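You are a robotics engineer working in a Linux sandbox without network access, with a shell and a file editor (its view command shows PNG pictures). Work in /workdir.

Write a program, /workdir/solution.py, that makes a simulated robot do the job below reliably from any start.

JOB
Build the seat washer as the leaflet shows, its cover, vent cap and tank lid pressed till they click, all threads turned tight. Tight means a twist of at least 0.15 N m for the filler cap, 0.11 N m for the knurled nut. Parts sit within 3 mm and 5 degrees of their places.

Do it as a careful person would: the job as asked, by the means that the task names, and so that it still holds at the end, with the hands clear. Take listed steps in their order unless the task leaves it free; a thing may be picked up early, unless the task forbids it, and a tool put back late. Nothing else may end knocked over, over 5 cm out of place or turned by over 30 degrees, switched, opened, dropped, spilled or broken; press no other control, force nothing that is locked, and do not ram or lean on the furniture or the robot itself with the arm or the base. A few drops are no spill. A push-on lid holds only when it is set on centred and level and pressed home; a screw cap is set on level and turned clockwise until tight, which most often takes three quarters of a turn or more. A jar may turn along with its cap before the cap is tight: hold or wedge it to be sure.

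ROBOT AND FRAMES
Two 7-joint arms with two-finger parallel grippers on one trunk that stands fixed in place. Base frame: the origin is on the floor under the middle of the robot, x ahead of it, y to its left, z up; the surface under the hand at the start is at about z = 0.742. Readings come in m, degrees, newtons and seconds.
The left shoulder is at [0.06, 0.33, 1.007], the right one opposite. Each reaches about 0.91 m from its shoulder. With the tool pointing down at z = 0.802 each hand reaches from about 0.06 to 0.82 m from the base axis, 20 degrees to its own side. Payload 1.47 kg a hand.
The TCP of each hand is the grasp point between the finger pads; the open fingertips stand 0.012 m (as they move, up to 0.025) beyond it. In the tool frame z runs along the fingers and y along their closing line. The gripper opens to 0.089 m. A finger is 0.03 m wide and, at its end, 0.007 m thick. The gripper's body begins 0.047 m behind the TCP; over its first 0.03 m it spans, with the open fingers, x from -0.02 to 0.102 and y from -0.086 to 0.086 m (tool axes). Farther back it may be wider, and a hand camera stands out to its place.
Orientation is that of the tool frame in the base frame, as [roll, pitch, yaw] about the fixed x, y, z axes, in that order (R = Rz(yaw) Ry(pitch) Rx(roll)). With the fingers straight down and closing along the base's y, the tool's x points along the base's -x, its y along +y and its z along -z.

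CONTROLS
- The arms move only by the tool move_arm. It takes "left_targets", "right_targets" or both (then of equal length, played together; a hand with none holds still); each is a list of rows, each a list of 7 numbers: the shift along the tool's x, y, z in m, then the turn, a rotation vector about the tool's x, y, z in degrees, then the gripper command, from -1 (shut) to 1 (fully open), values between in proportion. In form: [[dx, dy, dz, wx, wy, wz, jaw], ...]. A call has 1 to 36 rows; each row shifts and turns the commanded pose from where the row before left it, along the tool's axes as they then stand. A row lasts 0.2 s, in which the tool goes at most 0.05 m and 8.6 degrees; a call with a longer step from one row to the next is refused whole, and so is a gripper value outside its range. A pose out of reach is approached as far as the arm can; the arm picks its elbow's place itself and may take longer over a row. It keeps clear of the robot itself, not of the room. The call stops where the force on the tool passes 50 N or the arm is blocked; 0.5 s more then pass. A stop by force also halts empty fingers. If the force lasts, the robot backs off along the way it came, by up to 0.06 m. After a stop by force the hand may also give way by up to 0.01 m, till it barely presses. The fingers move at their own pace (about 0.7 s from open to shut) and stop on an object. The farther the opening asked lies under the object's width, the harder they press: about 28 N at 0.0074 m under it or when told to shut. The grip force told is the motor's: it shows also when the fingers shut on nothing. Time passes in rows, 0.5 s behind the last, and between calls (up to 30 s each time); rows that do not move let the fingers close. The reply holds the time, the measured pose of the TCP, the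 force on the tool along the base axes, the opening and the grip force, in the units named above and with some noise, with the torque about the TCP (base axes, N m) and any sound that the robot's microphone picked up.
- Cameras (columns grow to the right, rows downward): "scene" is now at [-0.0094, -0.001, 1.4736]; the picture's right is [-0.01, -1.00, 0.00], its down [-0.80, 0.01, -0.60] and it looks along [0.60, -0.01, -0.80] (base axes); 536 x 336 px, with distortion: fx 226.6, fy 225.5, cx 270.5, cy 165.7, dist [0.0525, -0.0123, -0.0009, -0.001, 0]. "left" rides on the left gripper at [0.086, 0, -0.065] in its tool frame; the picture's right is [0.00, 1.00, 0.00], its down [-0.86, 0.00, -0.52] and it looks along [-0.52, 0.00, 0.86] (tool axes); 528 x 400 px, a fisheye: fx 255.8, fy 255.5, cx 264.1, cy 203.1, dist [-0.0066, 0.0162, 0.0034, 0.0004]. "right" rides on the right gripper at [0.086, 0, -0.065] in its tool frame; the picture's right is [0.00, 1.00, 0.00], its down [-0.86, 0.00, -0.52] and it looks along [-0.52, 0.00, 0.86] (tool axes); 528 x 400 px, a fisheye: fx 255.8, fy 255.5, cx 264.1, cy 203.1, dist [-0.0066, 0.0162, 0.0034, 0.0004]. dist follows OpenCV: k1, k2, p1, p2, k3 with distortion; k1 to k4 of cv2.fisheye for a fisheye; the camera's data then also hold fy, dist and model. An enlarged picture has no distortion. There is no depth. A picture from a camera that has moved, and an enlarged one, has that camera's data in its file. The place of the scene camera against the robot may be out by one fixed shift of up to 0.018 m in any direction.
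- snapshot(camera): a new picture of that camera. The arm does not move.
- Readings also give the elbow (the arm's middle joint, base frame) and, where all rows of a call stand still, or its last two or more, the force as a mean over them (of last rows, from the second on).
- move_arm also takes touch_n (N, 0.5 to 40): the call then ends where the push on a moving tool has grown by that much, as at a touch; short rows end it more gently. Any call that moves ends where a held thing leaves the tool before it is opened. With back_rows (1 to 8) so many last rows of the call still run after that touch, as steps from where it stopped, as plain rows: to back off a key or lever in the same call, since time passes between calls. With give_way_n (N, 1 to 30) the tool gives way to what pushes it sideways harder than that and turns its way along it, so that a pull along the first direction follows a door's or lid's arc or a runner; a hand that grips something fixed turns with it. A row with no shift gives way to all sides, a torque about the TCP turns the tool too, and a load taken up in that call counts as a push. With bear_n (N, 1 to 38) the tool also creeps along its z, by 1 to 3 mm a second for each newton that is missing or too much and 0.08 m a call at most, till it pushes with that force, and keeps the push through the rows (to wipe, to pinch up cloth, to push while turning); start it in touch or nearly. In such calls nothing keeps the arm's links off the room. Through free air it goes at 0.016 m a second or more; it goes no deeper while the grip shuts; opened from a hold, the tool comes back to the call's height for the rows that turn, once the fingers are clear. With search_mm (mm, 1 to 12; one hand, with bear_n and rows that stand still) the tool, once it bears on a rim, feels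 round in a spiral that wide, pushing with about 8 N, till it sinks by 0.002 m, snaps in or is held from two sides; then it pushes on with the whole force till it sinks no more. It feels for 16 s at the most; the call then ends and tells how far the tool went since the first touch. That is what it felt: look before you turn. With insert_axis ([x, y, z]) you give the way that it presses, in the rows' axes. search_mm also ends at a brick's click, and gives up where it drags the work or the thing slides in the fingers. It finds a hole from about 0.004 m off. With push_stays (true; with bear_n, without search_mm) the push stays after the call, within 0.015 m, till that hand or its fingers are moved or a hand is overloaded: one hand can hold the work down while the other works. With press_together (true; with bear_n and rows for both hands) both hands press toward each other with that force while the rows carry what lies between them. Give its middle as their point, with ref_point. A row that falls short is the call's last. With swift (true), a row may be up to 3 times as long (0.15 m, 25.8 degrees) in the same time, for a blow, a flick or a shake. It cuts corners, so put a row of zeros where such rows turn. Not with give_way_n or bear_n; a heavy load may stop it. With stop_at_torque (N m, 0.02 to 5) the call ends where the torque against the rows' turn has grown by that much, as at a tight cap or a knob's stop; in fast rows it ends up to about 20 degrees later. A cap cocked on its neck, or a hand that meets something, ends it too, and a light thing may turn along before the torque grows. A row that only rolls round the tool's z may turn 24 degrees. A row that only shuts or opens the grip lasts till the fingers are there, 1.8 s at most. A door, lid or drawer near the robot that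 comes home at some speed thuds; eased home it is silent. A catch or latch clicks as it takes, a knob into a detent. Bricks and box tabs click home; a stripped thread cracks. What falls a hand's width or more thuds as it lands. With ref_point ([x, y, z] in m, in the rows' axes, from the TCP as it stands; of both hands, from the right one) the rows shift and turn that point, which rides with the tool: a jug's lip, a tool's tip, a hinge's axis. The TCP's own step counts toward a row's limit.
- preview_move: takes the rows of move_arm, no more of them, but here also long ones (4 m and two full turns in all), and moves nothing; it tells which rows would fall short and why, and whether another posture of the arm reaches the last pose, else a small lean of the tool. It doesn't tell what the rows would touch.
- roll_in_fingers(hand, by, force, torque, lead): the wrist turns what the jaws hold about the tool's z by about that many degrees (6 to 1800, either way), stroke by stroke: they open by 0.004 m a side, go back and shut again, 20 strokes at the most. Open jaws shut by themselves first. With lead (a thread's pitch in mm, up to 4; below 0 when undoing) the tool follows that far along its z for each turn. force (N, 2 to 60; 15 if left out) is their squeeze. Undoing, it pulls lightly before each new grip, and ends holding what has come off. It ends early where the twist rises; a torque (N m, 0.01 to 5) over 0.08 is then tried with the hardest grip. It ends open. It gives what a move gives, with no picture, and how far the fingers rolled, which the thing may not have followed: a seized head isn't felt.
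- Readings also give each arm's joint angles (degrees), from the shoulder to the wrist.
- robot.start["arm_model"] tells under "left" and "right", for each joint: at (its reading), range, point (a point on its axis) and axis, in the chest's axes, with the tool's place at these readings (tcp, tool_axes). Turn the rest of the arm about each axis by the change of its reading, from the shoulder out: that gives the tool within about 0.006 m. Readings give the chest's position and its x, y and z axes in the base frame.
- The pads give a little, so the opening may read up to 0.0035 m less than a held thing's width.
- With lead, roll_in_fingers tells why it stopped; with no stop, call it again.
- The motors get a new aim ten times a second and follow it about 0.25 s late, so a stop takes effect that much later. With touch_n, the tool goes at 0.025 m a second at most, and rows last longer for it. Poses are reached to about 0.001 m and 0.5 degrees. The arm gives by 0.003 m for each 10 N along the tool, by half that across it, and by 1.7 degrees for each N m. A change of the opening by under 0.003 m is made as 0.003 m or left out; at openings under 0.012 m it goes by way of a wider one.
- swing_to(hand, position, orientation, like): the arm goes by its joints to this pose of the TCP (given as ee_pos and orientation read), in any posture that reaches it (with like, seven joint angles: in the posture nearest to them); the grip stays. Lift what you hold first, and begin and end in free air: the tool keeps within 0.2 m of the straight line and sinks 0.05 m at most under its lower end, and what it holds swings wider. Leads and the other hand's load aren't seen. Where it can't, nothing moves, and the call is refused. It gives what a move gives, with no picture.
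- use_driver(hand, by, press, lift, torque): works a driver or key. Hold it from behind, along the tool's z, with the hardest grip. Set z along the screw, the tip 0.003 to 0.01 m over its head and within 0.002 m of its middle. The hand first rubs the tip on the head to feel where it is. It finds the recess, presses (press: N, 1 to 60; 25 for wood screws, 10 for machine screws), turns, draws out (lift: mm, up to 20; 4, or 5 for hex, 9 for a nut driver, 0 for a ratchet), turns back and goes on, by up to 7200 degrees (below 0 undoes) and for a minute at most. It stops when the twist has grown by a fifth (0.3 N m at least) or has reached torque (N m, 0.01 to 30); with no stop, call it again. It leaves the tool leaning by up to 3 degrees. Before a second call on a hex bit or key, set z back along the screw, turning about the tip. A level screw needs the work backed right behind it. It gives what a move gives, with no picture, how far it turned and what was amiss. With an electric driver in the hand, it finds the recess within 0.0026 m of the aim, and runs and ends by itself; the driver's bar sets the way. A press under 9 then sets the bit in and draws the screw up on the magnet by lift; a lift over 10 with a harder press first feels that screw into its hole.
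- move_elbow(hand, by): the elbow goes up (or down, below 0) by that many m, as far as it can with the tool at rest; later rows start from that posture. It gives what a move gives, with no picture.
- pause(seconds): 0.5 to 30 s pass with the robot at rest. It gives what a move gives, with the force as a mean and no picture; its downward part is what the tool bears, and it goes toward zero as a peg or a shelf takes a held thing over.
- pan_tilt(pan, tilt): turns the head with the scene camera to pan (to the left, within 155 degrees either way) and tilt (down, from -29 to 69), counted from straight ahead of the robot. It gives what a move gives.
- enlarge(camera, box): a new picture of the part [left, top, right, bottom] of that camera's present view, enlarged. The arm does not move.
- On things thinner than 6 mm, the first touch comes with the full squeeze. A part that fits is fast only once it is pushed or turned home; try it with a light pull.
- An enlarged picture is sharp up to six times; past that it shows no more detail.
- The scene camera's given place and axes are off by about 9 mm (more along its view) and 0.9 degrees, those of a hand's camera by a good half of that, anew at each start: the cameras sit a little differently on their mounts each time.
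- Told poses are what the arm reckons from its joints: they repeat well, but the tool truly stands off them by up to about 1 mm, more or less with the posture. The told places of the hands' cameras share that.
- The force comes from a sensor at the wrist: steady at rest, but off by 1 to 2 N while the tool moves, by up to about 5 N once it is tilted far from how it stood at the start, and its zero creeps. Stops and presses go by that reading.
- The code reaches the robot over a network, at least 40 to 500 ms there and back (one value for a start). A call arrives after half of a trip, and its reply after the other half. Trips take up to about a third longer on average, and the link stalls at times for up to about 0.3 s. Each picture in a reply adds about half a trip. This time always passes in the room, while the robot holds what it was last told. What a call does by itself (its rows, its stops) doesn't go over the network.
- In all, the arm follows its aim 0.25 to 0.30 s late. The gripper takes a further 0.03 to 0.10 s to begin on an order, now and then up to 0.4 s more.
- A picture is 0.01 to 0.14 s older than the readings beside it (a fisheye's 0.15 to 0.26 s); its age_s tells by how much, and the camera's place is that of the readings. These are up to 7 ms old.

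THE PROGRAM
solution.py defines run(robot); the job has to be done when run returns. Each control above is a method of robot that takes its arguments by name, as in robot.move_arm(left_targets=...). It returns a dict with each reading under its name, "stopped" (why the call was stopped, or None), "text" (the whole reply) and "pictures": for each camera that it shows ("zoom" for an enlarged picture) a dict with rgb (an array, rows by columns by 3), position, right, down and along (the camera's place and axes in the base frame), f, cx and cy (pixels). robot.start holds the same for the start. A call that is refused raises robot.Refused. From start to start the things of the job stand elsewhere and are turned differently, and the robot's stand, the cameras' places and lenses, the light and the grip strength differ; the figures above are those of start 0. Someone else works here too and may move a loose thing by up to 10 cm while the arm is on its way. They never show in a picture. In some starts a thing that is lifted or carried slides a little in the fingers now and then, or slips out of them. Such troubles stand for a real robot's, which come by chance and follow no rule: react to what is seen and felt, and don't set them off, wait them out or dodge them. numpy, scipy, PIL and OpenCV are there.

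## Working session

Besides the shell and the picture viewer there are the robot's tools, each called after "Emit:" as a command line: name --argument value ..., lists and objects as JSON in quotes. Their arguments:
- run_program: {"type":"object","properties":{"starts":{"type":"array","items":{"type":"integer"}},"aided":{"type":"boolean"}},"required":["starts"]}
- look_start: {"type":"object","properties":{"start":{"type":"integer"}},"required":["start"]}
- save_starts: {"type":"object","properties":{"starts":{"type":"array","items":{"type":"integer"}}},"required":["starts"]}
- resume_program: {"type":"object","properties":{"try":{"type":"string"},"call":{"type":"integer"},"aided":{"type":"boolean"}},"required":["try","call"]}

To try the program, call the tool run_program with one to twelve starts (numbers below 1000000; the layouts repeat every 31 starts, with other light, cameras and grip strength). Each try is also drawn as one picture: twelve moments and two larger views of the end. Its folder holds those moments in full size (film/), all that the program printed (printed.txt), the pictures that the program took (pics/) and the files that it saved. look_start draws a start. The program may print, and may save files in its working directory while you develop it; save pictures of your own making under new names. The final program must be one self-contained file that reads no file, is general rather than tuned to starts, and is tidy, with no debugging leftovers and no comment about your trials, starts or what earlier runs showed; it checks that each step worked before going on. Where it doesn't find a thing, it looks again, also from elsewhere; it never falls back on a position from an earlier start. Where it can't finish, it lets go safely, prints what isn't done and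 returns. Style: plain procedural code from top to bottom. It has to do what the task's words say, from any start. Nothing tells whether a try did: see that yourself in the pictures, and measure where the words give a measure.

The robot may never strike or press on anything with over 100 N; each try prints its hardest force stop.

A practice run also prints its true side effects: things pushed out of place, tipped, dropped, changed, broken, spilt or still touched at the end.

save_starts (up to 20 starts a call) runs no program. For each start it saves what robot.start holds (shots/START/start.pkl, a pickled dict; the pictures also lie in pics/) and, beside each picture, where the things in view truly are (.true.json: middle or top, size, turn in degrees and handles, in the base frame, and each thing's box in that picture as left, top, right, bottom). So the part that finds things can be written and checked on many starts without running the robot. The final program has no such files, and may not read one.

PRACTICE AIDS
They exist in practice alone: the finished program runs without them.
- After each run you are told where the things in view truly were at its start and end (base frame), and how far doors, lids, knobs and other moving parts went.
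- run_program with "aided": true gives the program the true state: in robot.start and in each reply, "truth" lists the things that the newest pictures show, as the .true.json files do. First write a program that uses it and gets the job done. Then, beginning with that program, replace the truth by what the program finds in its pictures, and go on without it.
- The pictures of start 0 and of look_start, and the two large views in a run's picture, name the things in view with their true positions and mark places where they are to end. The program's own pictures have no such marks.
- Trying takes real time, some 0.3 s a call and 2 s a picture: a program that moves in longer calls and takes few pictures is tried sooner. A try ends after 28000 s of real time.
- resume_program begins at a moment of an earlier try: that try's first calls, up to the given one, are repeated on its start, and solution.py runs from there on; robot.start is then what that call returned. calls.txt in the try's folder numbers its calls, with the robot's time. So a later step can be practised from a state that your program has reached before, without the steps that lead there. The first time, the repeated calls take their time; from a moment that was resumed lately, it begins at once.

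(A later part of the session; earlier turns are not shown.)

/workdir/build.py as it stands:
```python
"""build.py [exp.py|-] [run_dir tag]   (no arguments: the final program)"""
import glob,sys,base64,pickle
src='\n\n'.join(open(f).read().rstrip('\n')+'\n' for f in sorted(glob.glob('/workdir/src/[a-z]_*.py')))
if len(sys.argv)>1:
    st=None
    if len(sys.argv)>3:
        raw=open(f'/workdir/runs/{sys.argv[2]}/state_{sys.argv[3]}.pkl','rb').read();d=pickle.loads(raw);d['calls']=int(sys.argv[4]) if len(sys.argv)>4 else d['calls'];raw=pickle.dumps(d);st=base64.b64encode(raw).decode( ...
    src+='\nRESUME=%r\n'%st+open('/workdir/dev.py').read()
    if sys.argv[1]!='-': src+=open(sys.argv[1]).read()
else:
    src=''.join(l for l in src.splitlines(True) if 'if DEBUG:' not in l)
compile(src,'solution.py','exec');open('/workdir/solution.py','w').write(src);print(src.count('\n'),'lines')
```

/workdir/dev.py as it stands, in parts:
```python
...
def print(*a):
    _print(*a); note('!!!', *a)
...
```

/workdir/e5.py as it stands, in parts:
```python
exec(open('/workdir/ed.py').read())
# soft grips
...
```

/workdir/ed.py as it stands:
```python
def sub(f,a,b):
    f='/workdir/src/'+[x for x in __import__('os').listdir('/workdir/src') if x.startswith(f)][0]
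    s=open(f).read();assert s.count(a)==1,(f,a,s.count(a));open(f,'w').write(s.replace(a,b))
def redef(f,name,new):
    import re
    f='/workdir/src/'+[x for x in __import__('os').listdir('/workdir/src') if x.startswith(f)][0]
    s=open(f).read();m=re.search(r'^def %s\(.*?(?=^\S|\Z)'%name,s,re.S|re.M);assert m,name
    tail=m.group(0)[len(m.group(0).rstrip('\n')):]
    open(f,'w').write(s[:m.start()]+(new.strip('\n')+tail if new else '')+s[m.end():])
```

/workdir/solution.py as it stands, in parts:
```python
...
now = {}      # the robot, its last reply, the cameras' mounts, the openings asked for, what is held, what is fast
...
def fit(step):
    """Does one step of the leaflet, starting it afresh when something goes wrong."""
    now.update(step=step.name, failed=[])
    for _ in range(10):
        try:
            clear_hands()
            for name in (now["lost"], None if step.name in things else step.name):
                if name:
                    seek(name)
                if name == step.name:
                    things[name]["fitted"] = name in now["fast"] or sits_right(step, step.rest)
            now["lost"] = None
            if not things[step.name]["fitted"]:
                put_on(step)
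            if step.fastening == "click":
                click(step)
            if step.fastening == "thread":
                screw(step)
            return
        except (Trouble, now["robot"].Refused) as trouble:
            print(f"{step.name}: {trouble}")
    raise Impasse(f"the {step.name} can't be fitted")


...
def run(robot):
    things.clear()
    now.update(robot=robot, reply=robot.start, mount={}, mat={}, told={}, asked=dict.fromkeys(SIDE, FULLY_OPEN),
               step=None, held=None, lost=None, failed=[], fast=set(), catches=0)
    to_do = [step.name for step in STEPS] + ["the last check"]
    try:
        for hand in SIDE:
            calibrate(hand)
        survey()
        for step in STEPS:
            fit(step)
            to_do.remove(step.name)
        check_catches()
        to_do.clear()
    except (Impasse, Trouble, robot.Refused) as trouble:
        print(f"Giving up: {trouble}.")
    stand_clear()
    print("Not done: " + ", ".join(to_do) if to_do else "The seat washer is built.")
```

```bash
cd /workdir && cat dev.py; sed -n 330,490p solution.py; grep -l Traceback runs/0[34]*/*.txt | head
```

```text
# ================================================================ development hooks
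import pickle, time, base64, traceback, os
np.set_printoptions(precision=2, suppress=True, linewidth=170)
DEV = {"calls": 0, "pics": 0, "truth": {}, "items": {}}
LOG = open("log.txt", "w")
def note(*a):
    LOG.write(' '.join(map(str, a)) + '\n'); LOG.flush()
def pstr(T): return '%s tilt %.1f yaw %.1f' % (T[:3, 3].round(2), angle_between(T[:3, 2], Z), bearing(T[:3, 0]))
def dstr(a, b):
    d = inverse(a) @ b
    return 'd%s r%s' % ((b - a)[:3, 3].round(2), turn_of(b @ inverse(a)).round(2))
_call = call
def call(control, **k):
    DEV["calls"] += 1
    try:
        r = _call(control, **k)
    except Exception as e:
        note('#%d' % DEV["calls"], control, 'REFUSED', e); raise
    if r.get("truth"): DEV["truth"] = r["truth"]
    if "clock" in r:
        h = k.get("hand") or ("left" if "left_targets" in k else "right" if "right_targets" in k else DEV.get("hand", "left"))
        DEV["hand"] = h
        opts = {a: (np.round(b, 2).tolist() if isinstance(b, list) else b) for a, b in k.items() if a not in ("hand", "position", "orientation", "like") and not a.endswith("_targets")}
        extra = {a: b for a, b in r.items() if a not in DEV["keys"] and "joints allow" not in a and not a.startswith("stopped") and "mean force" not in a}
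        note('#%d' % DEV["calls"], '%.0fs' % r["clock"], control[:5], h[0].upper(), len(k.get(h + "_targets", "")), opts or '', (np.array(r[h + "_ee_pos"]) * 1000).round(1).tolist(),
             'F', r[h + "_contact_force"], 'Tz', r[h + "_wrist_torque"][2], 'g %.1f' % (r[h + "_finger_gap"] * 1000), r[h + "_grasp_force"],
             ('J%s' % np.round(r[h + "_joint angles"]).astype(int).tolist()) if len(k.get(h + "_targets", "123456789")) > 8 and control != "pause" else '', (r["stopped"] or '').replace("the force on the tool changed by as much as was asked","TOUCH").split("; the commanded")[0], extra or '')
    return r
_enlarged = enlarged
def enlarged(hand, box, rows=None):
    p = _enlarged(hand, box, rows); DEV["pics"] += 1; p["id"] = DEV["calls"]; p["hand"] = hand
    ok, png = cv2.imencode('.png', p["rgb"])
    pickle.dump(dict({k: v for k, v in p.items() if k not in ("tone", "fields", "noise", "rgb")}, png=png, things=pickle.loads(pickle.dumps(things)), truth=DEV["truth"],
                     now=plain_now()), open("p%04d.pkl" % p["id"], "wb"))
    note('#%d' % DEV["calls"], 'picture', hand)
    return p
def plain_now():
    d = {k: v for k, v in now.items() if k not in ("robot", "reply")}
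    if d.get("held"): d["held"] = tuple(tuple(x) if isinstance(x, tuple) else x for x in d["held"])
    return d
def _mark(picture, name):
    if "id" in picture:
        with open("p%04d.pkl" % picture["id"], "ab") as f: pickle.dump((name, things[name]["pose"]), f)
def _mark2(picture, pose):
    if "id" in picture:
        with open("p%04d.pkl" % picture["id"], "ab") as f: pickle.dump(("base", pose), f)
_askew = sight_askew
def sight_askew(picture, name, *a, **k):
    s = _askew(picture, name, *a, **k); note('   askew', name, round(s, 2), pstr(things[name]["pose"])); _mark(picture, name); return s
_sight = sight
def sight(picture, name, *a, **k):
    before = things[name]["pose"]; s = _sight(picture, name, *a, **k)
    note('   sight', name, s if not isinstance(s, float) else round(s, 2), dstr(before, things[name]["pose"]), pstr(things[name]["pose"])); _mark(picture, name)
    return s
_sight_held = sight_held
def sight_held(picture, name, in_hand, *a, **k):
    s = _sight_held(picture, name, in_hand, *a, **k); d = inverse(picture["tool"]) @ things[name]["pose"]
    note('   held', name, s if not isinstance(s, float) else round(s, 2), dstr(in_hand, d)); _mark(picture, name)
    return s
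def checkpoint(tag, **extra):
    note('=== checkpoint', tag, 'call', DEV["calls"])
    pickle.dump(dict(now=plain_now(), things=things, calls=DEV["calls"], extra=extra), open("state_%s.pkl" % tag.replace(' ', '_'), "wb"))
def dev_begin(robot):
    DEV["keys"] = set(robot.start) | {"truth", "taken"}
    DEV["keys"] = {k for k in DEV["keys"] if k.startswith(("left_", "right_", "chest", "head")) or k in ("stopped", "text", "clock", "pictures", "arm_model", "truth")}
    if RESUME:
        s = pickle.loads(base64.b64decode(RESUME)); now.update(s["now"]); things.update(s["things"]); DEV["calls"] = s["calls"]
        now.update(robot=robot, reply=robot.start)
        if not isinstance(now["fast"], set):
            now["fast"] = {st.name for st in STEPS if st.fastening and things.get(st.name, {}).get("fitted")}
            now.update(catches=len(now["fast"] & set(CLICKS)), step=None, failed=[])
        if now["held"]: now["held"] = Plan(*now["held"])._replace(pinch=Pinch(*now["held"][3]))
        return s["extra"]
TRUE = {"washer base": "base", "clean tank": "clean", "strainer": "strainer", "waste tank": "waste", "float": "float", "motor boot": "boot", "motor": "motor", "impeller": "impeller",
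        "foam filter": "foam", "brush nozzle": "nozzle", "filler cap": "cap", "tank lid": "lid", "knurled nut": "nut", "motor cover": "cover", "tank seal": "seal", "vent cap": "vent"}

DEBUG = True
def true_of(kind, near):
    c = [t for t in DEV["truth"] if TRUE.get(t["name"]) == kind]
    return min(c, key=lambda t: np.linalg.norm(np.array(t["centre"]) * 1000 - near)) if c else None
def true_note(name):
    t = true_of(things[name]["kind"], middle_of(name))
    if t: note('      true-minus-mine', name, (np.array(t["centre"]) * 1000 - middle_of(name)).round(1), 'true', t["centre"], 'tilt', t["tilt"], 'yaw', t["yaw"])
def _wrap(fname, before=None, after=None):
    f = globals()[fname]
    def g(*a, **k):
        if before: before(*a, **k)
        r = f(*a, **k)
        if after: after(r, *a, **k)
        return r
    globals()[fname] = g
def _plan_note(r, step):
    p, final = r
    note('PLAN', p.name, 'final' if final else 'RELAY', '%.0f' % p.cost, p.hand, 'pinch', p.pinch.width, 'back', p.back, 'tilt %.0f' % angle_between(p.hold[:3, 2], -Z), 'from', p.start[:3, 3].round(), 'roll %.0f' % wrist_roll(p.hand, p.start @ p.hold), 'to', p.goal[:3, 3].round(), 'roll %.0f' % wrist_roll(p.hand, p.goal @ p.hold))
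_wrap('plan_step', after=_plan_note)
_wrap('fit', before=lambda step: checkpoint(step.name, first=STEPS.index(step)))
_wrap('search', after=lambda r, P, kind, *a: note('   search', kind, len(P), '%.2f' % r[0], '' if r[1] is None else pstr(r[1])))
_wrap('see_held', after=lambda r, p: true_note(now["held"].name))
_wrap('sight_loose', after=lambda r, p, name: true_note(name))
_wrap('check_seated', after=lambda r, step, *a: true_note(step.name))
_wrap('press', after=lambda r, *a, **k: now["held"] and note('   pressed', now["held"].name, [dstr(place_of(s, held_pose()), held_pose()) for s in STEPS if s.name == now["held"].name]))
_wrap('stroke', after=lambda r, *a, **k: note('   stroke', r))
_wrap('calibrate', after=lambda r, h: note('mount', h, dstr(CAMERA_MOUNT, now["mount"][h])))
_wrap('search_fallen', after=lambda r, P, kind, middle, *a: note('   fallen', kind, middle.round(), '%.2f' % r[0], '' if r[1] is None else pstr(r[1])))
_wrap('seek', before=lambda name: note('SEEK', name), after=lambda r, name: (note('   sought', name, pstr(things[name]["pose"])), true_note(name)))
_wrap('ease_in', after=lambda r, step, seat: note('   eased', step.name, None if r is None else dstr(seat, r)))
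_print = print
def print(*a):
    _print(*a); note('!!!', *a)
_run = run
def run(robot):
    try:
        extra = dev_begin(robot)
        if not RESUME: return _run(robot)
        for step in STEPS[extra["first"]:LAST]: fit(step)
        if LAST == 99: check_catches()
        clear_hands()
    except Exception as e:
        note(traceback.format_exc()); _print('CRASH', repr(e)[:200])
LAST = 99
    nearest = np.clip((to_middle * ray).sum(1), 0, length)
    size = span(model)
    live = np.flatnonzero(np.linalg.norm(to_middle - nearest[:, None] * ray, axis=1) < size)
    seen, gone = np.ones(len(points), bool), np.full(len(points), 0.8)
    for _ in range(45):
        if not len(live):
            break
        gap = distance(model["solids"], points[live] + ray[live] * gone[live, None])
        seen[live[gap < margin]] = False
        gone[live] += np.maximum(gap, 0.7)
        live = live[(gap >= margin) & (gone[live] < np.minimum(length[live] - 20, nearest[live] + size))]
    return seen


def thinned(at, cell):
    """The indices of pixels that leave one in each cell of a grid."""
    return np.unique(np.round(at / cell) @ (1, 4096), return_index=True)[1]


def outline(picture, model, pose, others):
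    """The model's edge samples that the picture should show; if it gives a spacing, no closer together than that."""
    eye = picture["camera"][:3, 3]
    edges = [model["edges"]]
    for radius, low, high, x, y in model["walls"]:
        local = carry(inverse(pose), eye) - (x, y, 0)
        if np.hypot(*local[:2]) > 1.5 * radius:
            for s in (-1, 1):
                a = np.arctan2(local[1], local[0]) + s * np.arccos(radius / np.hypot(*local[:2]))
                foot = radius * np.array([np.cos(a), np.sin(a), 0]) + (x, y, 0)
                edges.append(line(foot + Z * low, foot + Z * high, int(np.clip((high - low) / 3, 3, 20))))
    edges = np.vstack(edges)
    edges = edges[in_frame(picture, pixels(picture, carry(pose, edges[:, :3])))]
    if others is None:
        return edges
    edges = edges[unhidden(carry(pose, edges[:, :3]), eye, model, pose, -0.35)]
    for body, place in [(hand_shape(picture["gap"]), picture["tool"] @ FINGER_OFFSET), *others]:
        edges = edges[unhidden(carry(pose, edges[:, :3]), eye, body, place, -0.1)]
    if "spacing" in picture:
        cell = picture["spacing"] * pixels_per_mm(picture, pose[:3, 3])
        return edges[thinned(pixels(picture, carry(pose, edges[:, :3])), cell)]
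    return edges


def edge_normals(picture, pose, edges):
    at = pixels(picture, carry(pose, edges[:, :3]))
    along = unit(pixels(picture, carry(pose, edges[:, :3] + 0.1 * edges[:, 3:])) - at)
    return at, along[:, ::-1] * (1, -1)


def edge_field(picture, level):
    """The direction of edges (as a doubled angle) in the picture made smaller by 2 ** (level / 2).

    If the picture has a gate, only edges beside it count.
    """
    if level not in picture["fields"]:
        factor = 2 ** (-level / 2)
        small = cv2.resize(picture["tone"], None, fx=factor, fy=factor, interpolation=cv2.INTER_AREA)
        dx, dy = cv2.Sobel(small, -1, 1, 0) / 8, cv2.Sobel(small, -1, 0, 1) / 8
        xx, yy, xy = (dx * dx).sum(2), (dy * dy).sum(2), (dx * dy).sum(2)
        field = np.dstack([xx - yy, 2 * xy]) / (xx + yy + 25 + 4 * np.median(xx + yy))[..., None]
        field[[0, -1]], field[:, [0, -1]] = 0, 0
        if "gate" in picture:
            field *= cv2.dilate(cv2.resize(picture["gate"], field.shape[1::-1], interpolation=cv2.INTER_AREA), None)[..., None]
        picture["fields"][level] = cv2.GaussianBlur(field, (0, 0), 0.7), factor
    return picture["fields"][level]


def sweep(pictures, model, poses, shifts, step, others=()):
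    """Tries each pose with each shift and returns the one whose edges run most like the pictures', with its score."""
    best = (0, poses[0])
    for pose in poses:
        total, count = np.zeros(len(shifts)), 1
        for picture in pictures:
            edges = outline(picture, model, pose, others)
            if len(edges) < 8:
                continue
            cell = step * pixels_per_mm(picture, carry(pose, Z * model["height"]))
            field, factor = edge_field(picture, max(0, int(round(2 * np.log2(cell / 1.3)))))
            at, normal = edge_normals(picture, pose, edges)
            apart = thinned(at, 1.5 * cell)
            wanted = np.c_[normal[:, 0] ** 2 - normal[:, 1] ** 2, 2 * normal[:, 0] * normal[:, 1]][apart]
            points, moves = carry(inverse(picture["camera"]) @ pose, edges[apart, :3]), shifts @ picture["camera"][:3, :3]
            x, y, z = (np.add.outer(moves[:, k], points[:, k], dtype=np.float32) for k in range(3))
            zoom, centre = np.float32(picture["f"] * factor) / z, np.float32((picture["centre"] + 0.5) * factor - 0.5)
            found = cv2.remap(field, x * zoom + centre[0], y * zoom + centre[1], cv2.INTER_LINEAR)
            total += found.reshape(len(shifts), -1) @ np.float32(wanted.ravel())
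            count += len(apart)
        if total.max() / np.sqrt(count) > best[0]:
            best = (total.max() / np.sqrt(count), shift(*shifts[total.argmax()]) @ pose)
    return best


def grid(step, *spans):
    """Shifts on a grid; each span is a direction and how far to go along it either way."""
    shifts = np.zeros((1, 3))
    for direction, reach in spans:
        count = int(np.ceil(reach / step))
        shifts = (shifts[:, None] + np.arange(-count, count + 1)[:, None] * step * direction).reshape(-1, 3)
    return shifts


def nearest_edges(picture, at, normal, window):
    """For each sample: how far along its normal the likeliest edge lies, in pixels, and its strength."""
    steps = np.arange(-np.ceil(window) - 1, np.ceil(window) + 1.1, 0.5)
    spots = at[:, None] + normal[:, None] * steps[:, None]
    along = normal[:, None, ::-1] * (1, -1)
    profile = sum(sample(picture["tone"], spots + k * along) for k in (-1.2, 0, 1.2)) / 3
    slope, steps = np.linalg.norm(profile[:, 2:] - profile[:, :-2], axis=2), steps[1:-1]
    peaks = (slope[:, 1:-1] > slope[:, :-2]) & (slope[:, 1:-1] >= slope[:, 2:])
    merit = peaks * np.minimum(slope[:, 1:-1], 25) ** 0.7 * np.exp(-1.5 * (steps[1:-1] / window) ** 2)
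    rows, k = np.arange(len(at)), merit.argmax(1) + 1
    before, top, after = slope[rows, k - 1], slope[rows, k], slope[rows, k + 1]
    between = 0.25 * (before - after) / np.minimum(before - 2 * top + after, -1e-6)
    return steps[k] + np.clip(between, -0.25, 0.25), top * (merit.max(1) > 0) / picture["noise"]


def refine(views, pose, slack, others=(), axes=np.eye(3), expected=None, windows=(1.5, 1.0, 0.6, 0.4, 0.4)):
    """Fits a pose to the edges in views, which are pairs of a picture and a model.

    slack tells how far the pose may stray from the expected one: three shifts along
    the axes and three turns about them. Returns the pose, the share of the model's
    edges that were found, and how many were in view.
    """
    expected = pose if expected is None else expected
    middle = Z * views[0][1]["height"] * 0.7
    share, count = 0.0, 0
    for window in windows:
        pivot, rows, found = carry(pose, middle), [], []
        for picture, model in views:
            edges = outline(picture, model, pose, others)
            if not len(edges):
                continue
            scale = pixels_per_mm(picture, pivot)
            at, normal = edge_normals(picture, pose, edges)
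            miss, strength = nearest_edges(picture, at, normal, max(window * scale, 1.5))
            points = carry(pose, edges[:, :3])
            moves = [np.broadcast_to(a, points.shape) for a in axes.T] + [np.cross(np.radians(a), points - pivot) for a in axes.T]
            slopes = np.array([((pixels(picture, points + 0.01 * m) - at) * normal).sum(1) * 100 for m in moves]).T
            scatter = np.hypot(0.3, 0.1 * scale)
            rows.append(np.c_[slopes / scatter, miss / scatter, np.clip((strength - 1.5) / 3, 0, 1)])
            found.append((strength > 2.2) & (np.abs(miss) < 2.5 * scatter))
        if not rows:
            return pose, 0.0, 0
        rows, found = np.vstack(rows), np.concatenate(found)
        share, count = found.mean(), len(found)
        slopes, miss, trust = rows[:, :6], rows[:, 6], rows[:, 7] * min(1, 60 / count)
        strayed = np.r_[(pivot - carry(expected, middle)) @ axes, turn_of(pose @ inverse(expected)) @ axes]
        stiffness, change = 1 / np.square(slack), np.zeros(6)
        for _ in range(6):
            weight = trust / (1 + ((miss - slopes @ change) / (1 + 2 * window)) ** 2) ** 2
            change = np.linalg.solve(slopes.T * weight @ slopes + np.diag(stiffness),
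                                     slopes.T * weight @ miss - stiffness * strayed)
        pose = shift(*axes @ change[:3]) @ turn(axes @ change[3:], pivot) @ pose
    return pose, share, count


# ---------------------------------------------------------------- moving the arms

SIDE = {"left": 1, "right": -1}
HIGH = 250    # the height over the table at which an empty hand travels
OVER_ALL = 130   # the height at which it clears any loose part
runs/030_start5/log.txt
runs/031_start5/log.txt
runs/032_start5/log.txt
```

```bash
cd /workdir && python3 - <<'E'
exec(open('/workdir/ed.py').read())
sub('i_main','''        except (Trouble, now["robot"].Refused) as trouble:
            print(f"{step.name}: {trouble}")''','''        except (Trouble, ValueError, now["robot"].Refused) as trouble:
            print(f"{step.name}: {trouble}")''')
sub('i_main','''        except (Trouble, now["robot"].Refused) as trouble:
            print(f"parking''','''        except (Trouble, ValueError, now["robot"].Refused) as trouble:
            print(f"parking''')
sub('i_main','except (Impasse, Trouble, robot.Refused)','except (Impasse, Trouble, ValueError, robot.Refused)')
E
python3 build.py && cp -r src src_047 && cp solution.py final_047.py; python3 -c "import solution" && grep -c DEBUG solution.py
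```

```text
2115 lines
0
```

Emit:
run_program --starts '[187,188,190,191,195,196,202,204,209,28,29,30]'

```text
start 187: the program ran to its end; ended at 1095 s after 553 calls; force stops 0; side effects: none; picture: runs/047_start187/film.png
truly, at the start (base frame, m): washer base middle [0.703, -0.045, 0.766], turned -93.0 degrees; tank seal middle [0.696, -0.26, 0.746], turned -46.0 degrees; tank seal middle [0.673, 0.212, 0.746], turned -150.0 degrees; clean tank middle [0.774, 0.243, 0.799], turned -34.0 degrees; strainer middle [0.492, 0.095, 0.753], turned -175.0 degrees; waste tank middle [0.794, -0.286, 0.79], turned -12.0 degrees; float middle [0.543, -0.001, 0.751], turned 13.0 degrees; motor boot middle [0.6, 0.252, 0.76], turned -29.0 degrees; motor middle [0.522, 0.21, 0.782], turned -3.0 degrees; impeller middle [0.555, 0.132, 0.748], turned 80.0 degrees; foam filter middle [0.461, -0.373, 0.751], turned 125.0 degrees; brush nozzle middle [0.642, -0.233, 0.786], turned -100.0 degrees; filler cap middle [0.743, 0.143, 0.754], turned -9.0 degrees; tank lid middle [0.655, -0.342, 0.756], turned -114.0 degrees; knurled nut middle [0.586, 0.05, 0.748], turned -87.0 degrees; motor cover middle [0.506, -0.13, 0.771], turned -52.0 degrees
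truly, at the end (base frame, m): washer base middle [0.703, -0.045, 0.766], turned -92.0 degrees; tank seal middle [0.707, 0.049, 0.77], turned 154.0 degrees; tank seal middle [0.699, -0.139, 0.77], turned -91.0 degrees; clean tank middle [0.707, 0.049, 0.832], turned -92.0 degrees; strainer middle [0.707, 0.049, 0.885], turned -159.0 degrees; waste tank middle [0.7, -0.138, 0.823], turned 88.0 degrees; float middle [0.7, -0.139, 0.85], turned 56.0 degrees; motor boot middle [0.704, -0.045, 0.784], turned -111.0 degrees; motor middle [0.704, -0.045, 0.811], turned 34.0 degrees; impeller middle [0.704, -0.046, 0.834], turned 133.0 degrees; foam filter middle [0.704, -0.045, 0.871], turned -149.0 degrees; brush nozzle middle [0.652, -0.043, 0.81], turned -92.0 degrees; filler cap middle [0.707, 0.049, 0.889], turned 10.0 degrees; tank lid middle [0.7, -0.138, 0.878], turned -92.0 degrees; knurled nut middle [0.704, -0.045, 0.846], turned -27.0 degrees; motor cover middle [0.703, -0.045, 0.818], turned 162.0 degrees
The seat washer is built.

start 188: the program ran to its end; ended at 1229 s after 572 calls; force stops 0; side effects: none; picture: runs/047_start188/film.png
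truly, at the start (base frame, m): washer base middle [0.645, -0.09, 0.766], turned -90.0 degrees; tank seal middle [0.753, -0.149, 0.746], turned -122.0 degrees; tank seal middle [0.507, 0.052, 0.746], turned -47.0 degrees; clean tank middle [0.757, 0.236, 0.799], turned 122.0 degrees; strainer middle [0.443, 0.19, 0.753], turned -23.0 degrees; waste tank middle [0.671, -0.373, 0.79], turned 179.0 degrees; float middle [0.451, -0.39, 0.751], turned -82.0 degrees; motor boot middle [0.59, 0.094, 0.76], turned 91.0 degrees; motor middle [0.552, 0.179, 0.782], turned -123.0 degrees; impeller middle [0.768, -0.014, 0.748], turned 71.0 degrees; foam filter middle [0.512, -0.019, 0.751], turned 7.0 degrees; brush nozzle middle [0.528, -0.121, 0.786], turned -141.0 degrees; filler cap middle [0.7, 0.095, 0.754], turned -113.0 degrees; tank lid middle [0.551, -0.292, 0.756], turned -58.0 degrees; knurled nut middle [0.405, -0.227, 0.748], turned -130.0 degrees; motor cover middle [0.776, -0.292, 0.771], turned 54.0 degrees
truly, at the end (base frame, m): washer base middle [0.666, -0.112, 0.766], turned -90.0 degrees; tank seal middle [0.666, -0.206, 0.77], turned -68.0 degrees; clean tank middle [0.666, -0.018, 0.832], turned 91.0 degrees; strainer middle [0.665, -0.018, 0.885], turned -22.0 degrees; waste tank middle [0.666, -0.206, 0.823], turned 90.0 degrees; float middle [0.666, -0.205, 0.85], turned -52.0 degrees; motor boot middle [0.666, -0.112, 0.784], turned 9.0 degrees; motor middle [0.667, -0.112, 0.811], turned -114.0 degrees; impeller middle [0.667, -0.112, 0.834], turned 130.0 degrees; foam filter middle [0.667, -0.112, 0.871], turned -54.0 degrees; brush nozzle middle [0.614, -0.112, 0.81], turned -90.0 degrees; filler cap middle [0.666, -0.018, 0.889], turned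 -108.0 degrees; tank lid middle [0.666, -0.206, 0.878], turned 90.0 degrees; knurled nut middle [0.667, -0.112, 0.846], turned -158.0 degrees; motor cover middle [0.666, -0.112, 0.818], turned 149.0 degrees; vent cap middle [0.666, -0.112, 0.874], turned -121.0 degrees
first seal: the arm was stopped on its way
The seat washer is built.

start 190: the program ran to its end; ended at 1066 s after 531 calls; force stops 0; side effects: none; picture: runs/047_start190/film.png
truly, at the start (base frame, m): washer base middle [0.645, -0.04, 0.766], turned -90.0 degrees; tank seal middle [0.755, 0.02, 0.746], turned 50.0 degrees; tank seal middle [0.721, 0.158, 0.746], turned -119.0 degrees; clean tank middle [0.478, 0.303, 0.799], turned -112.0 degrees; strainer middle [0.661, 0.133, 0.753], turned -41.0 degrees; waste tank middle [0.778, -0.291, 0.79], turned -111.0 degrees; float middle [0.59, -0.225, 0.751], turned 144.0 degrees; motor boot middle [0.57, 0.191, 0.76], turned -127.0 degrees; motor middle [0.541, 0.041, 0.782], turned -100.0 degrees; impeller middle [0.478, 0.038, 0.748], turned 166.0 degrees; foam filter middle [0.512, -0.076, 0.751], turned 139.0 degrees; brush nozzle middle [0.757, -0.136, 0.786], turned -107.0 degrees; filler cap middle [0.726, 0.239, 0.754], turned 103.0 degrees; tank lid middle [0.599, -0.304, 0.756], turned -107.0 degrees; knurled nut middle [0.459, 0.16, 0.748], turned -23.0 degrees; motor cover middle [0.477, -0.171, 0.771], turned -165.0 degrees
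truly, at the end (base frame, m): washer base middle [0.645, -0.04, 0.766], turned -90.0 degrees; tank seal middle [0.645, 0.055, 0.77], turned 68.0 degrees; tank seal middle [0.645, -0.134, 0.77], turned 142.0 degrees; clean tank middle [0.645, 0.054, 0.832], turned -89.0 degrees; strainer middle [0.646, 0.054, 0.885], turned -56.0 degrees; waste tank middle [0.645, -0.135, 0.823], turned -90.0 degrees; float middle [0.645, -0.135, 0.85], turned -67.0 degrees; motor boot middle [0.646, -0.04, 0.784], turned -164.0 degrees; motor middle [0.646, -0.04, 0.811], turned -60.0 degrees; impeller middle [0.647, -0.04, 0.834], turned 169.0 degrees; foam filter middle [0.645, -0.04, 0.871], turned 126.0 degrees; brush nozzle middle [0.594, -0.04, 0.81], turned -90.0 degrees; filler cap middle [0.645, 0.054, 0.889], turned 109.0 degrees; tank lid middle [0.645, -0.134, 0.88], turned -90.0 degrees; knurled nut middle [0.646, -0.04, 0.846], turned -52.0 degrees; motor cover middle [0.645, -0.04, 0.818], turned 75.0 degrees
The seat washer is built.

start 191: the program ran to its end; ended at 1108 s after 534 calls; force stops 0; side effects: none; picture: runs/047_start191/film.png
truly, at the start (base frame, m): washer base middle [0.688, -0.182, 0.766], turned -4.0 degrees; tank seal middle [0.549, 0.045, 0.746], turned 57.0 degrees; tank seal middle [0.665, 0.199, 0.746], turned 1.0 degrees; clean tank middle [0.618, 0.049, 0.799], turned -4.0 degrees; waste tank middle [0.809, -0.367, 0.79], turned -177.0 degrees; float middle [0.48, -0.353, 0.751], turned -175.0 degrees; motor boot middle [0.518, 0.121, 0.76], turned 157.0 degrees; motor middle [0.495, 0.007, 0.782], turned -174.0 degrees; impeller middle [0.488, -0.061, 0.748], turned -146.0 degrees; foam filter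 middle [0.486, -0.142, 0.751], turned -69.0 degrees; brush nozzle middle [0.75, -0.04, 0.786], turned 83.0 degrees; filler cap middle [0.759, 0.098, 0.754], turned -156.0 degrees; tank lid middle [0.664, -0.385, 0.756], turned 11.0 degrees; knurled nut middle [0.754, 0.16, 0.748], turned -29.0 degrees; motor cover middle [0.536, -0.412, 0.771], turned -7.0 degrees; vent cap middle [0.471, -0.245, 0.753], turned 127.0 degrees
truly, at the end (base frame, m): washer base middle [0.688, -0.182, 0.766], turned -4.0 degrees; tank seal middle [0.782, -0.188, 0.77], turned 34.0 degrees; tank seal middle [0.595, -0.177, 0.77], turned -58.0 degrees; clean tank middle [0.595, -0.176, 0.832], turned -3.0 degrees; waste tank middle [0.782, -0.187, 0.823], turned 176.0 degrees; float middle [0.783, -0.187, 0.85], turned -177.0 degrees; motor boot middle [0.688, -0.182, 0.784], turned 126.0 degrees; motor middle [0.688, -0.182, 0.811], turned 138.0 degrees; impeller middle [0.688, -0.182, 0.834], turned 155.0 degrees; foam filter middle [0.688, -0.182, 0.871], turned -89.0 degrees; brush nozzle middle [0.685, -0.234, 0.81], turned 177.0 degrees; filler cap middle [0.595, -0.176, 0.889], turned 175.0 degrees; tank lid middle [0.782, -0.187, 0.878], turned -4.0 degrees; knurled nut middle [0.688, -0.182, 0.846], turned -83.0 degrees; motor cover middle [0.688, -0.182, 0.818], turned -120.0 degrees; vent cap middle [0.688, -0.182, 0.874], turned 153.0 degrees
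The seat washer is built.

start 195: the program ran to its end; ended at 1562 s after 723 calls; force stops 0; side effects: none; picture: runs/047_start195/film.png
truly, at the start (base frame, m): washer base middle [0.683, 0.057, 0.766], turned -89.0 degrees; tank seal middle [0.763, 0.334, 0.746], turned -25.0 degrees; tank seal middle [0.469, 0.214, 0.746], turned -154.0 degrees; clean tank middle [0.678, 0.329, 0.799], turned -83.0 degrees; strainer middle [0.796, 0.204, 0.753], turned 27.0 degrees; waste tank middle [0.74, -0.205, 0.79], turned 180.0 degrees; float middle [0.494, -0.133, 0.751], turned 13.0 degrees; motor boot middle [0.491, 0.083, 0.76], turned 174.0 degrees; motor middle [0.589, 0.343, 0.782], turned -83.0 degrees; impeller middle [0.816, 0.012, 0.748], turned 99.0 degrees; foam filter middle [0.57, -0.124, 0.751], turned -106.0 degrees; brush nozzle middle [0.807, -0.129, 0.786], turned -67.0 degrees; filler cap middle [0.659, 0.248, 0.754], turned 44.0 degrees; tank lid middle [0.645, -0.261, 0.756], turned 12.0 degrees; knurled nut middle [0.571, 0.177, 0.748], turned 34.0 degrees; motor cover middle [0.524, -0.009, 0.771], turned -15.0 degrees
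truly, at the end (base frame, m): washer base middle [0.683, 0.057, 0.766], turned -89.0 degrees; tank seal middle [0.686, -0.037, 0.77], turned -148.0 degrees; clean tank middle [0.681, 0.151, 0.832], turned -88.0 degrees; strainer middle [0.681, 0.151, 0.885], turned 55.0 degrees; waste tank middle [0.686, -0.036, 0.823], turned 91.0 degrees; float middle [0.686, -0.036, 0.85], turned 72.0 degrees; motor boot middle [0.683, 0.058, 0.784], turned -145.0 degrees; motor middle [0.683, 0.058, 0.811], turned -114.0 degrees; impeller middle [0.683, 0.057, 0.834], turned 129.0 degrees; foam filter middle [0.684, 0.057, 0.871], turned -151.0 degrees; brush nozzle middle [0.631, 0.056, 0.81], turned 91.0 degrees; filler cap middle [0.681, 0.151, 0.889], turned -36.0 degrees; tank lid middle [0.686, -0.036, 0.878], turned -88.0 degrees; knurled nut middle [0.683, 0.058, 0.846], turned -9.0 degrees; motor cover middle [0.683, 0.057, 0.818], turned 7.0 degrees; vent cap middle [0.683, 0.057, 0.874], turned -142.0 degrees
nut: it slipped out of the fingers
cover: it slipped out of the fingers
cover: it isn't where it was
The seat washer is built.

start 196: the program ran to its end; ended at 1090 s after 507 calls; force stops 0; side effects: none; picture: runs/047_start196/film.png
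truly, at the start (base frame, m): washer base middle [0.579, -0.074, 0.766], turned -89.0 degrees; tank seal middle [0.512, 0.181, 0.746], turned -40.0 degrees; tank seal middle [0.58, 0.214, 0.746], turned 66.0 degrees; clean tank middle [0.694, 0.227, 0.799], turned 59.0 degrees; strainer middle [0.519, 0.113, 0.753], turned -164.0 degrees; waste tank middle [0.703, -0.366, 0.79], turned 95.0 degrees; float middle [0.438, -0.23, 0.751], turned -24.0 degrees; motor boot middle [0.434, 0.179, 0.76], turned -20.0 degrees; motor middle [0.702, -0.021, 0.782], turned -161.0 degrees; impeller middle [0.426, 0.047, 0.748], turned -17.0 degrees; foam filter middle [0.711, -0.274, 0.751], turned 90.0 degrees; brush nozzle middle [0.435, -0.295, 0.786], turned -34.0 degrees; filler cap middle [0.634, 0.113, 0.754], turned -147.0 degrees; tank lid middle [0.546, -0.368, 0.756], turned -90.0 degrees; knurled nut middle [0.369, -0.21, 0.748], turned 8.0 degrees; motor cover middle [0.426, -0.095, 0.794], turned -94.0 degrees
truly, at the end (base frame, m): washer base middle [0.579, -0.074, 0.766], turned -89.0 degrees; tank seal middle [0.578, 0.02, 0.77], turned -35.0 degrees; tank seal middle [0.58, -0.168, 0.77], turned 53.0 degrees; clean tank middle [0.579, 0.02, 0.832], turned 91.0 degrees; strainer middle [0.579, 0.02, 0.885], turned 167.0 degrees; waste tank middle [0.581, -0.168, 0.823], turned 91.0 degrees; float middle [0.581, -0.168, 0.85], turned 22.0 degrees; motor boot middle [0.579, -0.074, 0.784], turned -38.0 degrees; motor middle [0.579, -0.074, 0.811], turned 113.0 degrees; impeller middle [0.58, -0.074, 0.834], turned -27.0 degrees; foam filter middle [0.579, -0.074, 0.871], turned 62.0 degrees; brush nozzle middle [0.527, -0.075, 0.81], turned 90.0 degrees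; filler cap middle [0.579, 0.02, 0.889], turned -129.0 degrees; tank lid middle [0.581, -0.168, 0.878], turned -89.0 degrees; knurled nut middle [0.579, -0.074, 0.846], turned 10.0 degrees; motor cover middle [0.579, -0.074, 0.818], turned -94.0 degrees
The seat washer is built.

start 202: the program ran to its end; ended at 1241 s after 581 calls; force stops 0; side effects: none; picture: runs/047_start202/film.png
truly, at the start (base frame, m): washer base middle [0.648, -0.153, 0.766], turned -86.0 degrees; tank seal middle [0.424, -0.136, 0.746], turned -85.0 degrees; clean tank middle [0.684, 0.099, 0.799], turned -35.0 degrees; strainer middle [0.776, 0.172, 0.753], turned 86.0 degrees; waste tank middle [0.806, -0.432, 0.79], turned 79.0 degrees; float middle [0.498, -0.163, 0.751], turned -98.0 degrees; motor boot middle [0.523, 0.186, 0.76], turned 45.0 degrees; motor middle [0.769, -0.013, 0.782], turned 54.0 degrees; impeller middle [0.467, -0.032, 0.748], turned -108.0 degrees; foam filter middle [0.482, -0.246, 0.751], turned 87.0 degrees; brush nozzle middle [0.715, -0.363, 0.786], turned -2.0 degrees; filler cap middle [0.555, 0.068, 0.754], turned 85.0 degrees; tank lid middle [0.611, -0.449, 0.756], turned 17.0 degrees; knurled nut middle [0.513, -0.089, 0.748], turned -177.0 degrees; motor cover middle [0.705, -0.451, 0.771], turned -86.0 degrees; vent cap middle [0.461, -0.427, 0.753], turned -164.0 degrees
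truly, at the end (base frame, m): washer base middle [0.648, -0.153, 0.766], turned -86.0 degrees; tank seal middle [0.641, -0.059, 0.77], turned -54.0 degrees; clean tank middle [0.642, -0.059, 0.832], turned -85.0 degrees; strainer middle [0.642, -0.058, 0.885], turned 107.0 degrees; waste tank middle [0.656, -0.246, 0.823], turned 94.0 degrees; float middle [0.656, -0.246, 0.85], turned -64.0 degrees; motor boot middle [0.649, -0.152, 0.784], turned 136.0 degrees; motor middle [0.649, -0.152, 0.811], turned 73.0 degrees; impeller middle [0.649, -0.152, 0.834], turned -25.0 degrees; foam filter middle [0.648, -0.152, 0.871], turned 61.0 degrees; brush nozzle middle [0.597, -0.156, 0.81], turned 94.0 degrees; filler cap middle [0.642, -0.059, 0.889], turned 48.0 degrees; tank lid middle [0.656, -0.246, 0.878], turned -86.0 degrees; knurled nut middle [0.649, -0.152, 0.846], turned 99.0 degrees; motor cover middle [0.648, -0.153, 0.818], turned -160.0 degrees; vent cap middle [0.648, -0.153, 0.874], turned 155.0 degrees
nut: it isn't where it was
The seat washer is built.

start 204: the program ran to its end; ended at 1167 s after 573 calls; force stops 0; side effects: none; picture: runs/047_start204/film.png
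truly, at the start (base frame, m): washer base middle [0.698, -0.021, 0.766], turned -91.0 degrees; tank seal middle [0.728, 0.153, 0.746], turned 142.0 degrees; tank seal middle [0.459, 0.13, 0.746], turned -177.0 degrees; clean tank middle [0.754, 0.273, 0.799], turned 139.0 degrees; strainer middle [0.5, 0.071, 0.753], turned -150.0 degrees; waste tank middle [0.835, -0.349, 0.79], turned -124.0 degrees; float middle [0.536, -0.317, 0.751], turned 52.0 degrees; motor boot middle [0.635, 0.185, 0.76], turned 166.0 degrees; motor middle [0.552, 0.197, 0.782], turned 138.0 degrees; impeller middle [0.476, -0.047, 0.748], turned 88.0 degrees; foam filter middle [0.579, 0.063, 0.751], turned -8.0 degrees; brush nozzle middle [0.793, -0.207, 0.786], turned -79.0 degrees; filler cap middle [0.694, -0.212, 0.754], turned -125.0 degrees; tank lid middle [0.71, -0.305, 0.756], turned 93.0 degrees; knurled nut middle [0.808, 0.146, 0.748], turned -4.0 degrees; motor cover middle [0.537, -0.128, 0.771], turned -11.0 degrees
truly, at the end (base frame, m): washer base middle [0.699, -0.021, 0.766], turned -91.0 degrees; tank seal middle [0.697, -0.115, 0.77], turned -174.0 degrees; tank seal middle [0.7, 0.072, 0.77], turned 166.0 degrees; clean tank middle [0.7, 0.073, 0.832], turned 90.0 degrees; strainer middle [0.7, 0.073, 0.885], turned -140.0 degrees; waste tank middle [0.697, -0.114, 0.823], turned -91.0 degrees; float middle [0.697, -0.114, 0.85], turned 97.0 degrees; motor boot middle [0.698, -0.021, 0.784], turned 118.0 degrees; motor middle [0.698, -0.021, 0.811], turned 135.0 degrees; impeller middle [0.697, -0.021, 0.834], turned 28.0 degrees; foam filter middle [0.698, -0.022, 0.871], turned 19.0 degrees; brush nozzle middle [0.647, -0.02, 0.81], turned -90.0 degrees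; filler cap middle [0.7, 0.073, 0.889], turned -123.0 degrees; tank lid middle [0.697, -0.114, 0.878], turned 89.0 degrees; knurled nut middle [0.698, -0.021, 0.846], turned -28.0 degrees; motor cover middle [0.699, -0.021, 0.818], turned -69.0 degrees
cover: something has been moved
strainer: it slipped out of the fingers
The seat washer is built.

start 209: the program ran to its end; ended at 1270 s after 588 calls; force stops 0; side effects: none; picture: runs/047_start209/film.png
truly, at the start (base frame, m): washer base middle [0.67, -0.111, 0.766], turned -177.0 degrees; tank seal middle [0.594, 0.267, 0.746], turned 22.0 degrees; tank seal middle [0.641, 0.238, 0.746], turned -165.0 degrees; clean tank middle [0.74, 0.234, 0.799], turned -137.0 degrees; strainer middle [0.746, 0.121, 0.753], turned 84.0 degrees; waste tank middle [0.762, -0.344, 0.79], turned 171.0 degrees; float middle [0.701, -0.23, 0.751], turned 149.0 degrees; motor boot middle [0.532, 0.157, 0.76], turned 83.0 degrees; motor middle [0.662, 0.007, 0.782], turned 157.0 degrees; impeller middle [0.509, 0.262, 0.748], turned -8.0 degrees; foam filter middle [0.486, -0.174, 0.751], turned 89.0 degrees; brush nozzle middle [0.488, -0.081, 0.786], turned -167.0 degrees; filler cap middle [0.752, 0.017, 0.754], turned 129.0 degrees; tank lid middle [0.602, -0.288, 0.756], turned -110.0 degrees; knurled nut middle [0.624, 0.136, 0.748], turned -124.0 degrees; motor cover middle [0.542, 0.049, 0.771], turned 150.0 degrees
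truly, at the end (base frame, m): washer base middle [0.67, -0.11, 0.766], turned -177.0 degrees; tank seal middle [0.765, -0.105, 0.77], turned -153.0 degrees; tank seal middle [0.577, -0.115, 0.77], turned -146.0 degrees; clean tank middle [0.764, -0.106, 0.832], turned -176.0 degrees; strainer middle [0.764, -0.105, 0.885], turned 144.0 degrees; waste tank middle [0.576, -0.115, 0.823], turned -177.0 degrees; float middle [0.577, -0.114, 0.85], turned 165.0 degrees; motor boot middle [0.671, -0.11, 0.784], turned 25.0 degrees; motor middle [0.671, -0.111, 0.811], turned 136.0 degrees; impeller middle [0.671, -0.11, 0.834], turned 19.0 degrees; foam filter middle [0.671, -0.11, 0.871], turned 138.0 degrees; brush nozzle middle [0.668, -0.058, 0.81], turned 2.0 degrees; filler cap middle [0.764, -0.106, 0.889], turned 89.0 degrees; tank lid middle [0.577, -0.115, 0.88], turned 3.0 degrees; knurled nut middle [0.671, -0.111, 0.846], turned -130.0 degrees; motor cover middle [0.67, -0.11, 0.818], turned -88.0 degrees
The seat washer is built.

start 28: the program ran to its end; ended at 1184 s after 561 calls; force stops 0; side effects: none; picture: runs/047_start28/film.png
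truly, at the start (base frame, m): washer base middle [0.579, -0.089, 0.766], turned -90.0 degrees; tank seal middle [0.436, 0.164, 0.746], turned -21.0 degrees; tank seal middle [0.676, 0.132, 0.746], turned -61.0 degrees; clean tank middle [0.725, 0.245, 0.799], turned 180.0 degrees; strainer middle [0.494, 0.202, 0.753], turned 89.0 degrees; waste tank middle [0.74, -0.371, 0.79], turned 104.0 degrees; float middle [0.537, -0.253, 0.751], turned 179.0 degrees; motor boot middle [0.511, 0.123, 0.76], turned -49.0 degrees; motor middle [0.471, 0.002, 0.782], turned -101.0 degrees; impeller middle [0.428, -0.123, 0.748], turned -7.0 degrees; foam filter middle [0.638, -0.33, 0.751], turned -157.0 degrees; brush nozzle middle [0.364, -0.267, 0.786], turned 73.0 degrees; filler cap middle [0.616, 0.088, 0.754], turned 100.0 degrees; tank lid middle [0.539, -0.338, 0.756], turned 42.0 degrees; knurled nut middle [0.681, -0.012, 0.748], turned -161.0 degrees; motor cover middle [0.456, -0.227, 0.794], turned -74.0 degrees
truly, at the end (base frame, m): washer base middle [0.579, -0.089, 0.766], turned -90.0 degrees; tank seal middle [0.579, -0.184, 0.77], turned 22.0 degrees; tank seal middle [0.578, 0.004, 0.77], turned -23.0 degrees; clean tank middle [0.579, 0.005, 0.832], turned -89.0 degrees; strainer middle [0.579, 0.005, 0.885], turned 73.0 degrees; waste tank middle [0.58, -0.183, 0.823], turned 90.0 degrees; float middle [0.58, -0.183, 0.85], turned -2.0 degrees; motor boot middle [0.579, -0.089, 0.784], turned -156.0 degrees; motor middle [0.58, -0.09, 0.811], turned -54.0 degrees; impeller middle [0.58, -0.09, 0.834], turned -21.0 degrees; foam filter middle [0.579, -0.089, 0.871], turned -51.0 degrees; brush nozzle middle [0.527, -0.089, 0.81], turned -90.0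 degrees; filler cap middle [0.579, 0.005, 0.889], turned 117.0 degrees; tank lid middle [0.58, -0.183, 0.878], turned 90.0 degrees; knurled nut middle [0.58, -0.09, 0.846], turned -175.0 degrees; motor cover middle [0.579, -0.089, 0.818], turned -60.0 degrees
boot: it slipped out of the fingers
nut: it isn't where it was
The seat washer is built.

start 29: the program ran to its end; ended at 1162 s after 540 calls; force stops 0; side effects: none; picture: runs/047_start29/film.png
truly, at the start (base frame, m): washer base middle [0.604, -0.093, 0.766], turned -87.0 degrees; tank seal middle [0.471, 0.114, 0.746], turned -142.0 degrees; tank seal middle [0.517, 0.165, 0.746], turned 96.0 degrees; clean tank middle [0.669, 0.189, 0.799], turned -1.0 degrees; strainer middle [0.553, 0.083, 0.753], turned 171.0 degrees; waste tank middle [0.668, -0.37, 0.79], turned -71.0 degrees; float middle [0.455, -0.194, 0.751], turned -160.0 degrees; motor boot middle [0.582, 0.162, 0.76], turned -16.0 degrees; motor middle [0.469, 0.053, 0.782], turned 169.0 degrees; impeller middle [0.385, 0.046, 0.748], turned 58.0 degrees; foam filter middle [0.458, -0.074, 0.751], turned 95.0 degrees; brush nozzle middle [0.55, -0.311, 0.786], turned 39.0 degrees; filler cap middle [0.436, 0.206, 0.754], turned 23.0 degrees; tank lid middle [0.561, -0.407, 0.756], turned 180.0 degrees; knurled nut middle [0.732, -0.051, 0.748], turned 1.0 degrees; motor cover middle [0.363, -0.062, 0.771], turned 65.0 degrees
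truly, at the end (base frame, m): washer base middle [0.604, -0.093, 0.766], turned -87.0 degrees; tank seal middle [0.6, 0.0, 0.77], turned -155.0 degrees; tank seal middle [0.608, -0.187, 0.77], turned 127.0 degrees; clean tank middle [0.6, 0.001, 0.832], turned 93.0 degrees; strainer middle [0.6, 0.001, 0.885], turned 145.0 degrees; waste tank middle [0.609, -0.187, 0.823], turned -87.0 degrees; float middle [0.61, -0.186, 0.85], turned -127.0 degrees; motor boot middle [0.604, -0.094, 0.784], turned -32.0 degrees; motor middle [0.605, -0.094, 0.811], turned -157.0 degrees; impeller middle [0.604, -0.094, 0.834], turned 24.0 degrees; foam filter middle [0.604, -0.094, 0.871], turned 82.0 degrees; brush nozzle middle [0.552, -0.095, 0.81], turned 92.0 degrees; filler cap middle [0.6, 0.001, 0.889], turned 47.0 degrees; tank lid middle [0.609, -0.187, 0.878], turned 93.0 degrees; knurled nut middle [0.605, -0.094, 0.846], turned -45.0 degrees; motor cover middle [0.604, -0.093, 0.818], turned -117.0 degrees
impeller: it isn't where it was
The seat washer is built.

start 30: the program ran to its end; ended at 1254 s after 621 calls; force stops 0; side effects: none; picture: runs/047_start30/film.png
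truly, at the start (base frame, m): washer base middle [0.645, -0.04, 0.766], turned -90.0 degrees; tank seal middle [0.439, 0.183, 0.746], turned -65.0 degrees; tank seal middle [0.753, 0.134, 0.746], turned 173.0 degrees; clean tank middle [0.607, 0.141, 0.799], turned -87.0 degrees; strainer middle [0.534, 0.255, 0.753], turned -176.0 degrees; waste tank middle [0.746, -0.289, 0.79], turned -42.0 degrees; float middle [0.657, -0.214, 0.751], turned -165.0 degrees; motor boot middle [0.462, 0.076, 0.76], turned -76.0 degrees; motor middle [0.59, 0.229, 0.782], turned 103.0 degrees; impeller middle [0.452, -0.123, 0.748], turned -178.0 degrees; foam filter middle [0.525, -0.179, 0.751], turned 170.0 degrees; brush nozzle middle [0.768, -0.142, 0.786], turned -138.0 degrees; filler cap middle [0.764, 0.005, 0.754], turned -149.0 degrees; tank lid middle [0.587, -0.303, 0.756], turned -83.0 degrees; knurled nut middle [0.528, 0.018, 0.748], turned -111.0 degrees; motor cover middle [0.453, -0.271, 0.771], turned -162.0 degrees
truly, at the end (base frame, m): washer base middle [0.645, -0.04, 0.766], turned -90.0 degrees; tank seal middle [0.646, 0.054, 0.77], turned -68.0 degrees; clean tank middle [0.646, 0.054, 0.832], turned -89.0 degrees; strainer middle [0.646, 0.054, 0.885], turned -145.0 degrees; waste tank middle [0.646, -0.133, 0.823], turned -90.0 degrees; float middle [0.645, -0.133, 0.85], turned -19.0 degrees; motor boot middle [0.646, -0.04, 0.784], turned -176.0 degrees; motor middle [0.646, -0.04, 0.811], turned -140.0 degrees; impeller middle [0.645, -0.04, 0.834], turned -88.0 degrees; foam filter middle [0.645, -0.039, 0.871], turned -161.0 degrees; brush nozzle middle [0.593, -0.04, 0.81], turned -90.0 degrees; filler cap middle [0.646, 0.054, 0.889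], turned -176.0 degrees; tank lid middle [0.646, -0.133, 0.878], turned -90.0 degrees; knurled nut middle [0.646, -0.04, 0.846], turned -38.0 degrees; motor cover middle [0.645, -0.04, 0.818], turned 79.0 degrees; vent cap middle [0.645, -0.04, 0.874], turned 62.0 degrees
second seal: it has slid too far in the fingers
boot: something has been moved
nut: it slipped out of the fingers
The seat washer is built.
```

```bash
cd /workdir; ls runs/047_start188; sed -n 28,62p runs/047_start188/calls.txt | cut -c1-220; ls runs/047_start188/pics | sed -n 1,24p; cmp solution.py final_047.py && echo same
```

```text
calls.txt
film
film.png
pics
printed.txt
solution.py
28 44.0 s enlarge
29 73.8 s swing_to
30 75.9 s move_arm
31 76.1 s enlarge
32 78.3 s move_arm
33 83.0 s move_arm
34 83.3 s enlarge
35 85.6 s move_arm
36 87.8 s move_arm
37 89.3 s move_arm
38 93.9 s move_arm
39 98.5 s move_arm
40 98.7 s enlarge
41 100.9 s move_arm
42 102.8 s move_arm
43 104.3 s move_arm
44 105.9 s move_arm
45 108.9 s move_arm
46 112.0 s swing_to
47 115.0 s swing_to
48 116.7 s move_arm
49 117.0 s enlarge
50 119.1 s move_arm
51 123.9 s move_arm
52 124.1 s enlarge
53 126.5 s move_arm
54 128.6 s move_arm
55 130.3 s move_arm
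56 133.1 s move_arm
57 137.0 s move_arm
58 138.8 s move_arm
59 141.4 s move_arm
60 145.8 s move_arm
61 146.0 s enlarge
62 147.9 s move_arm
000_left.json
000_left.png
000_right.json
000_right.png
000_scene.json
000_scene.png
002_zoom.json
002_zoom.png
004_zoom.json
004_zoom.png
007_zoom.json
007_zoom.png
009_zoom.json
009_zoom.png
015_zoom.json
015_zoom.png
019_zoom.json
019_zoom.png
024_zoom.json
024_zoom.png
028_zoom.json
028_zoom.png
031_zoom.json
031_zoom.png
same
```

```bash
cd /workdir && python3 - <<'E'
from PIL import Image,ImageDraw
import glob
ss=[187,188,190,191,195,196,202,204,209,28,29,30]
W=Image.new('RGB',(4*420,3*400))
for k,s in enumerate(ss):
    f=sorted(glob.glob(f'runs/047_start{s}/pics/*.png'),key=lambda p:int(p.split('/')[-1].split('_')[0]))[-1]
    im=Image.open(f).convert('RGB');im.thumbnail((420,400));ImageDraw.Draw(im).text((4,4),f'{s} {f.split("/")[-1]}',fill=(255,255,0))
    W.paste(im,(k%4*420,k//4*400))
W.save('v.png')
E
```

```text
(no output)
```

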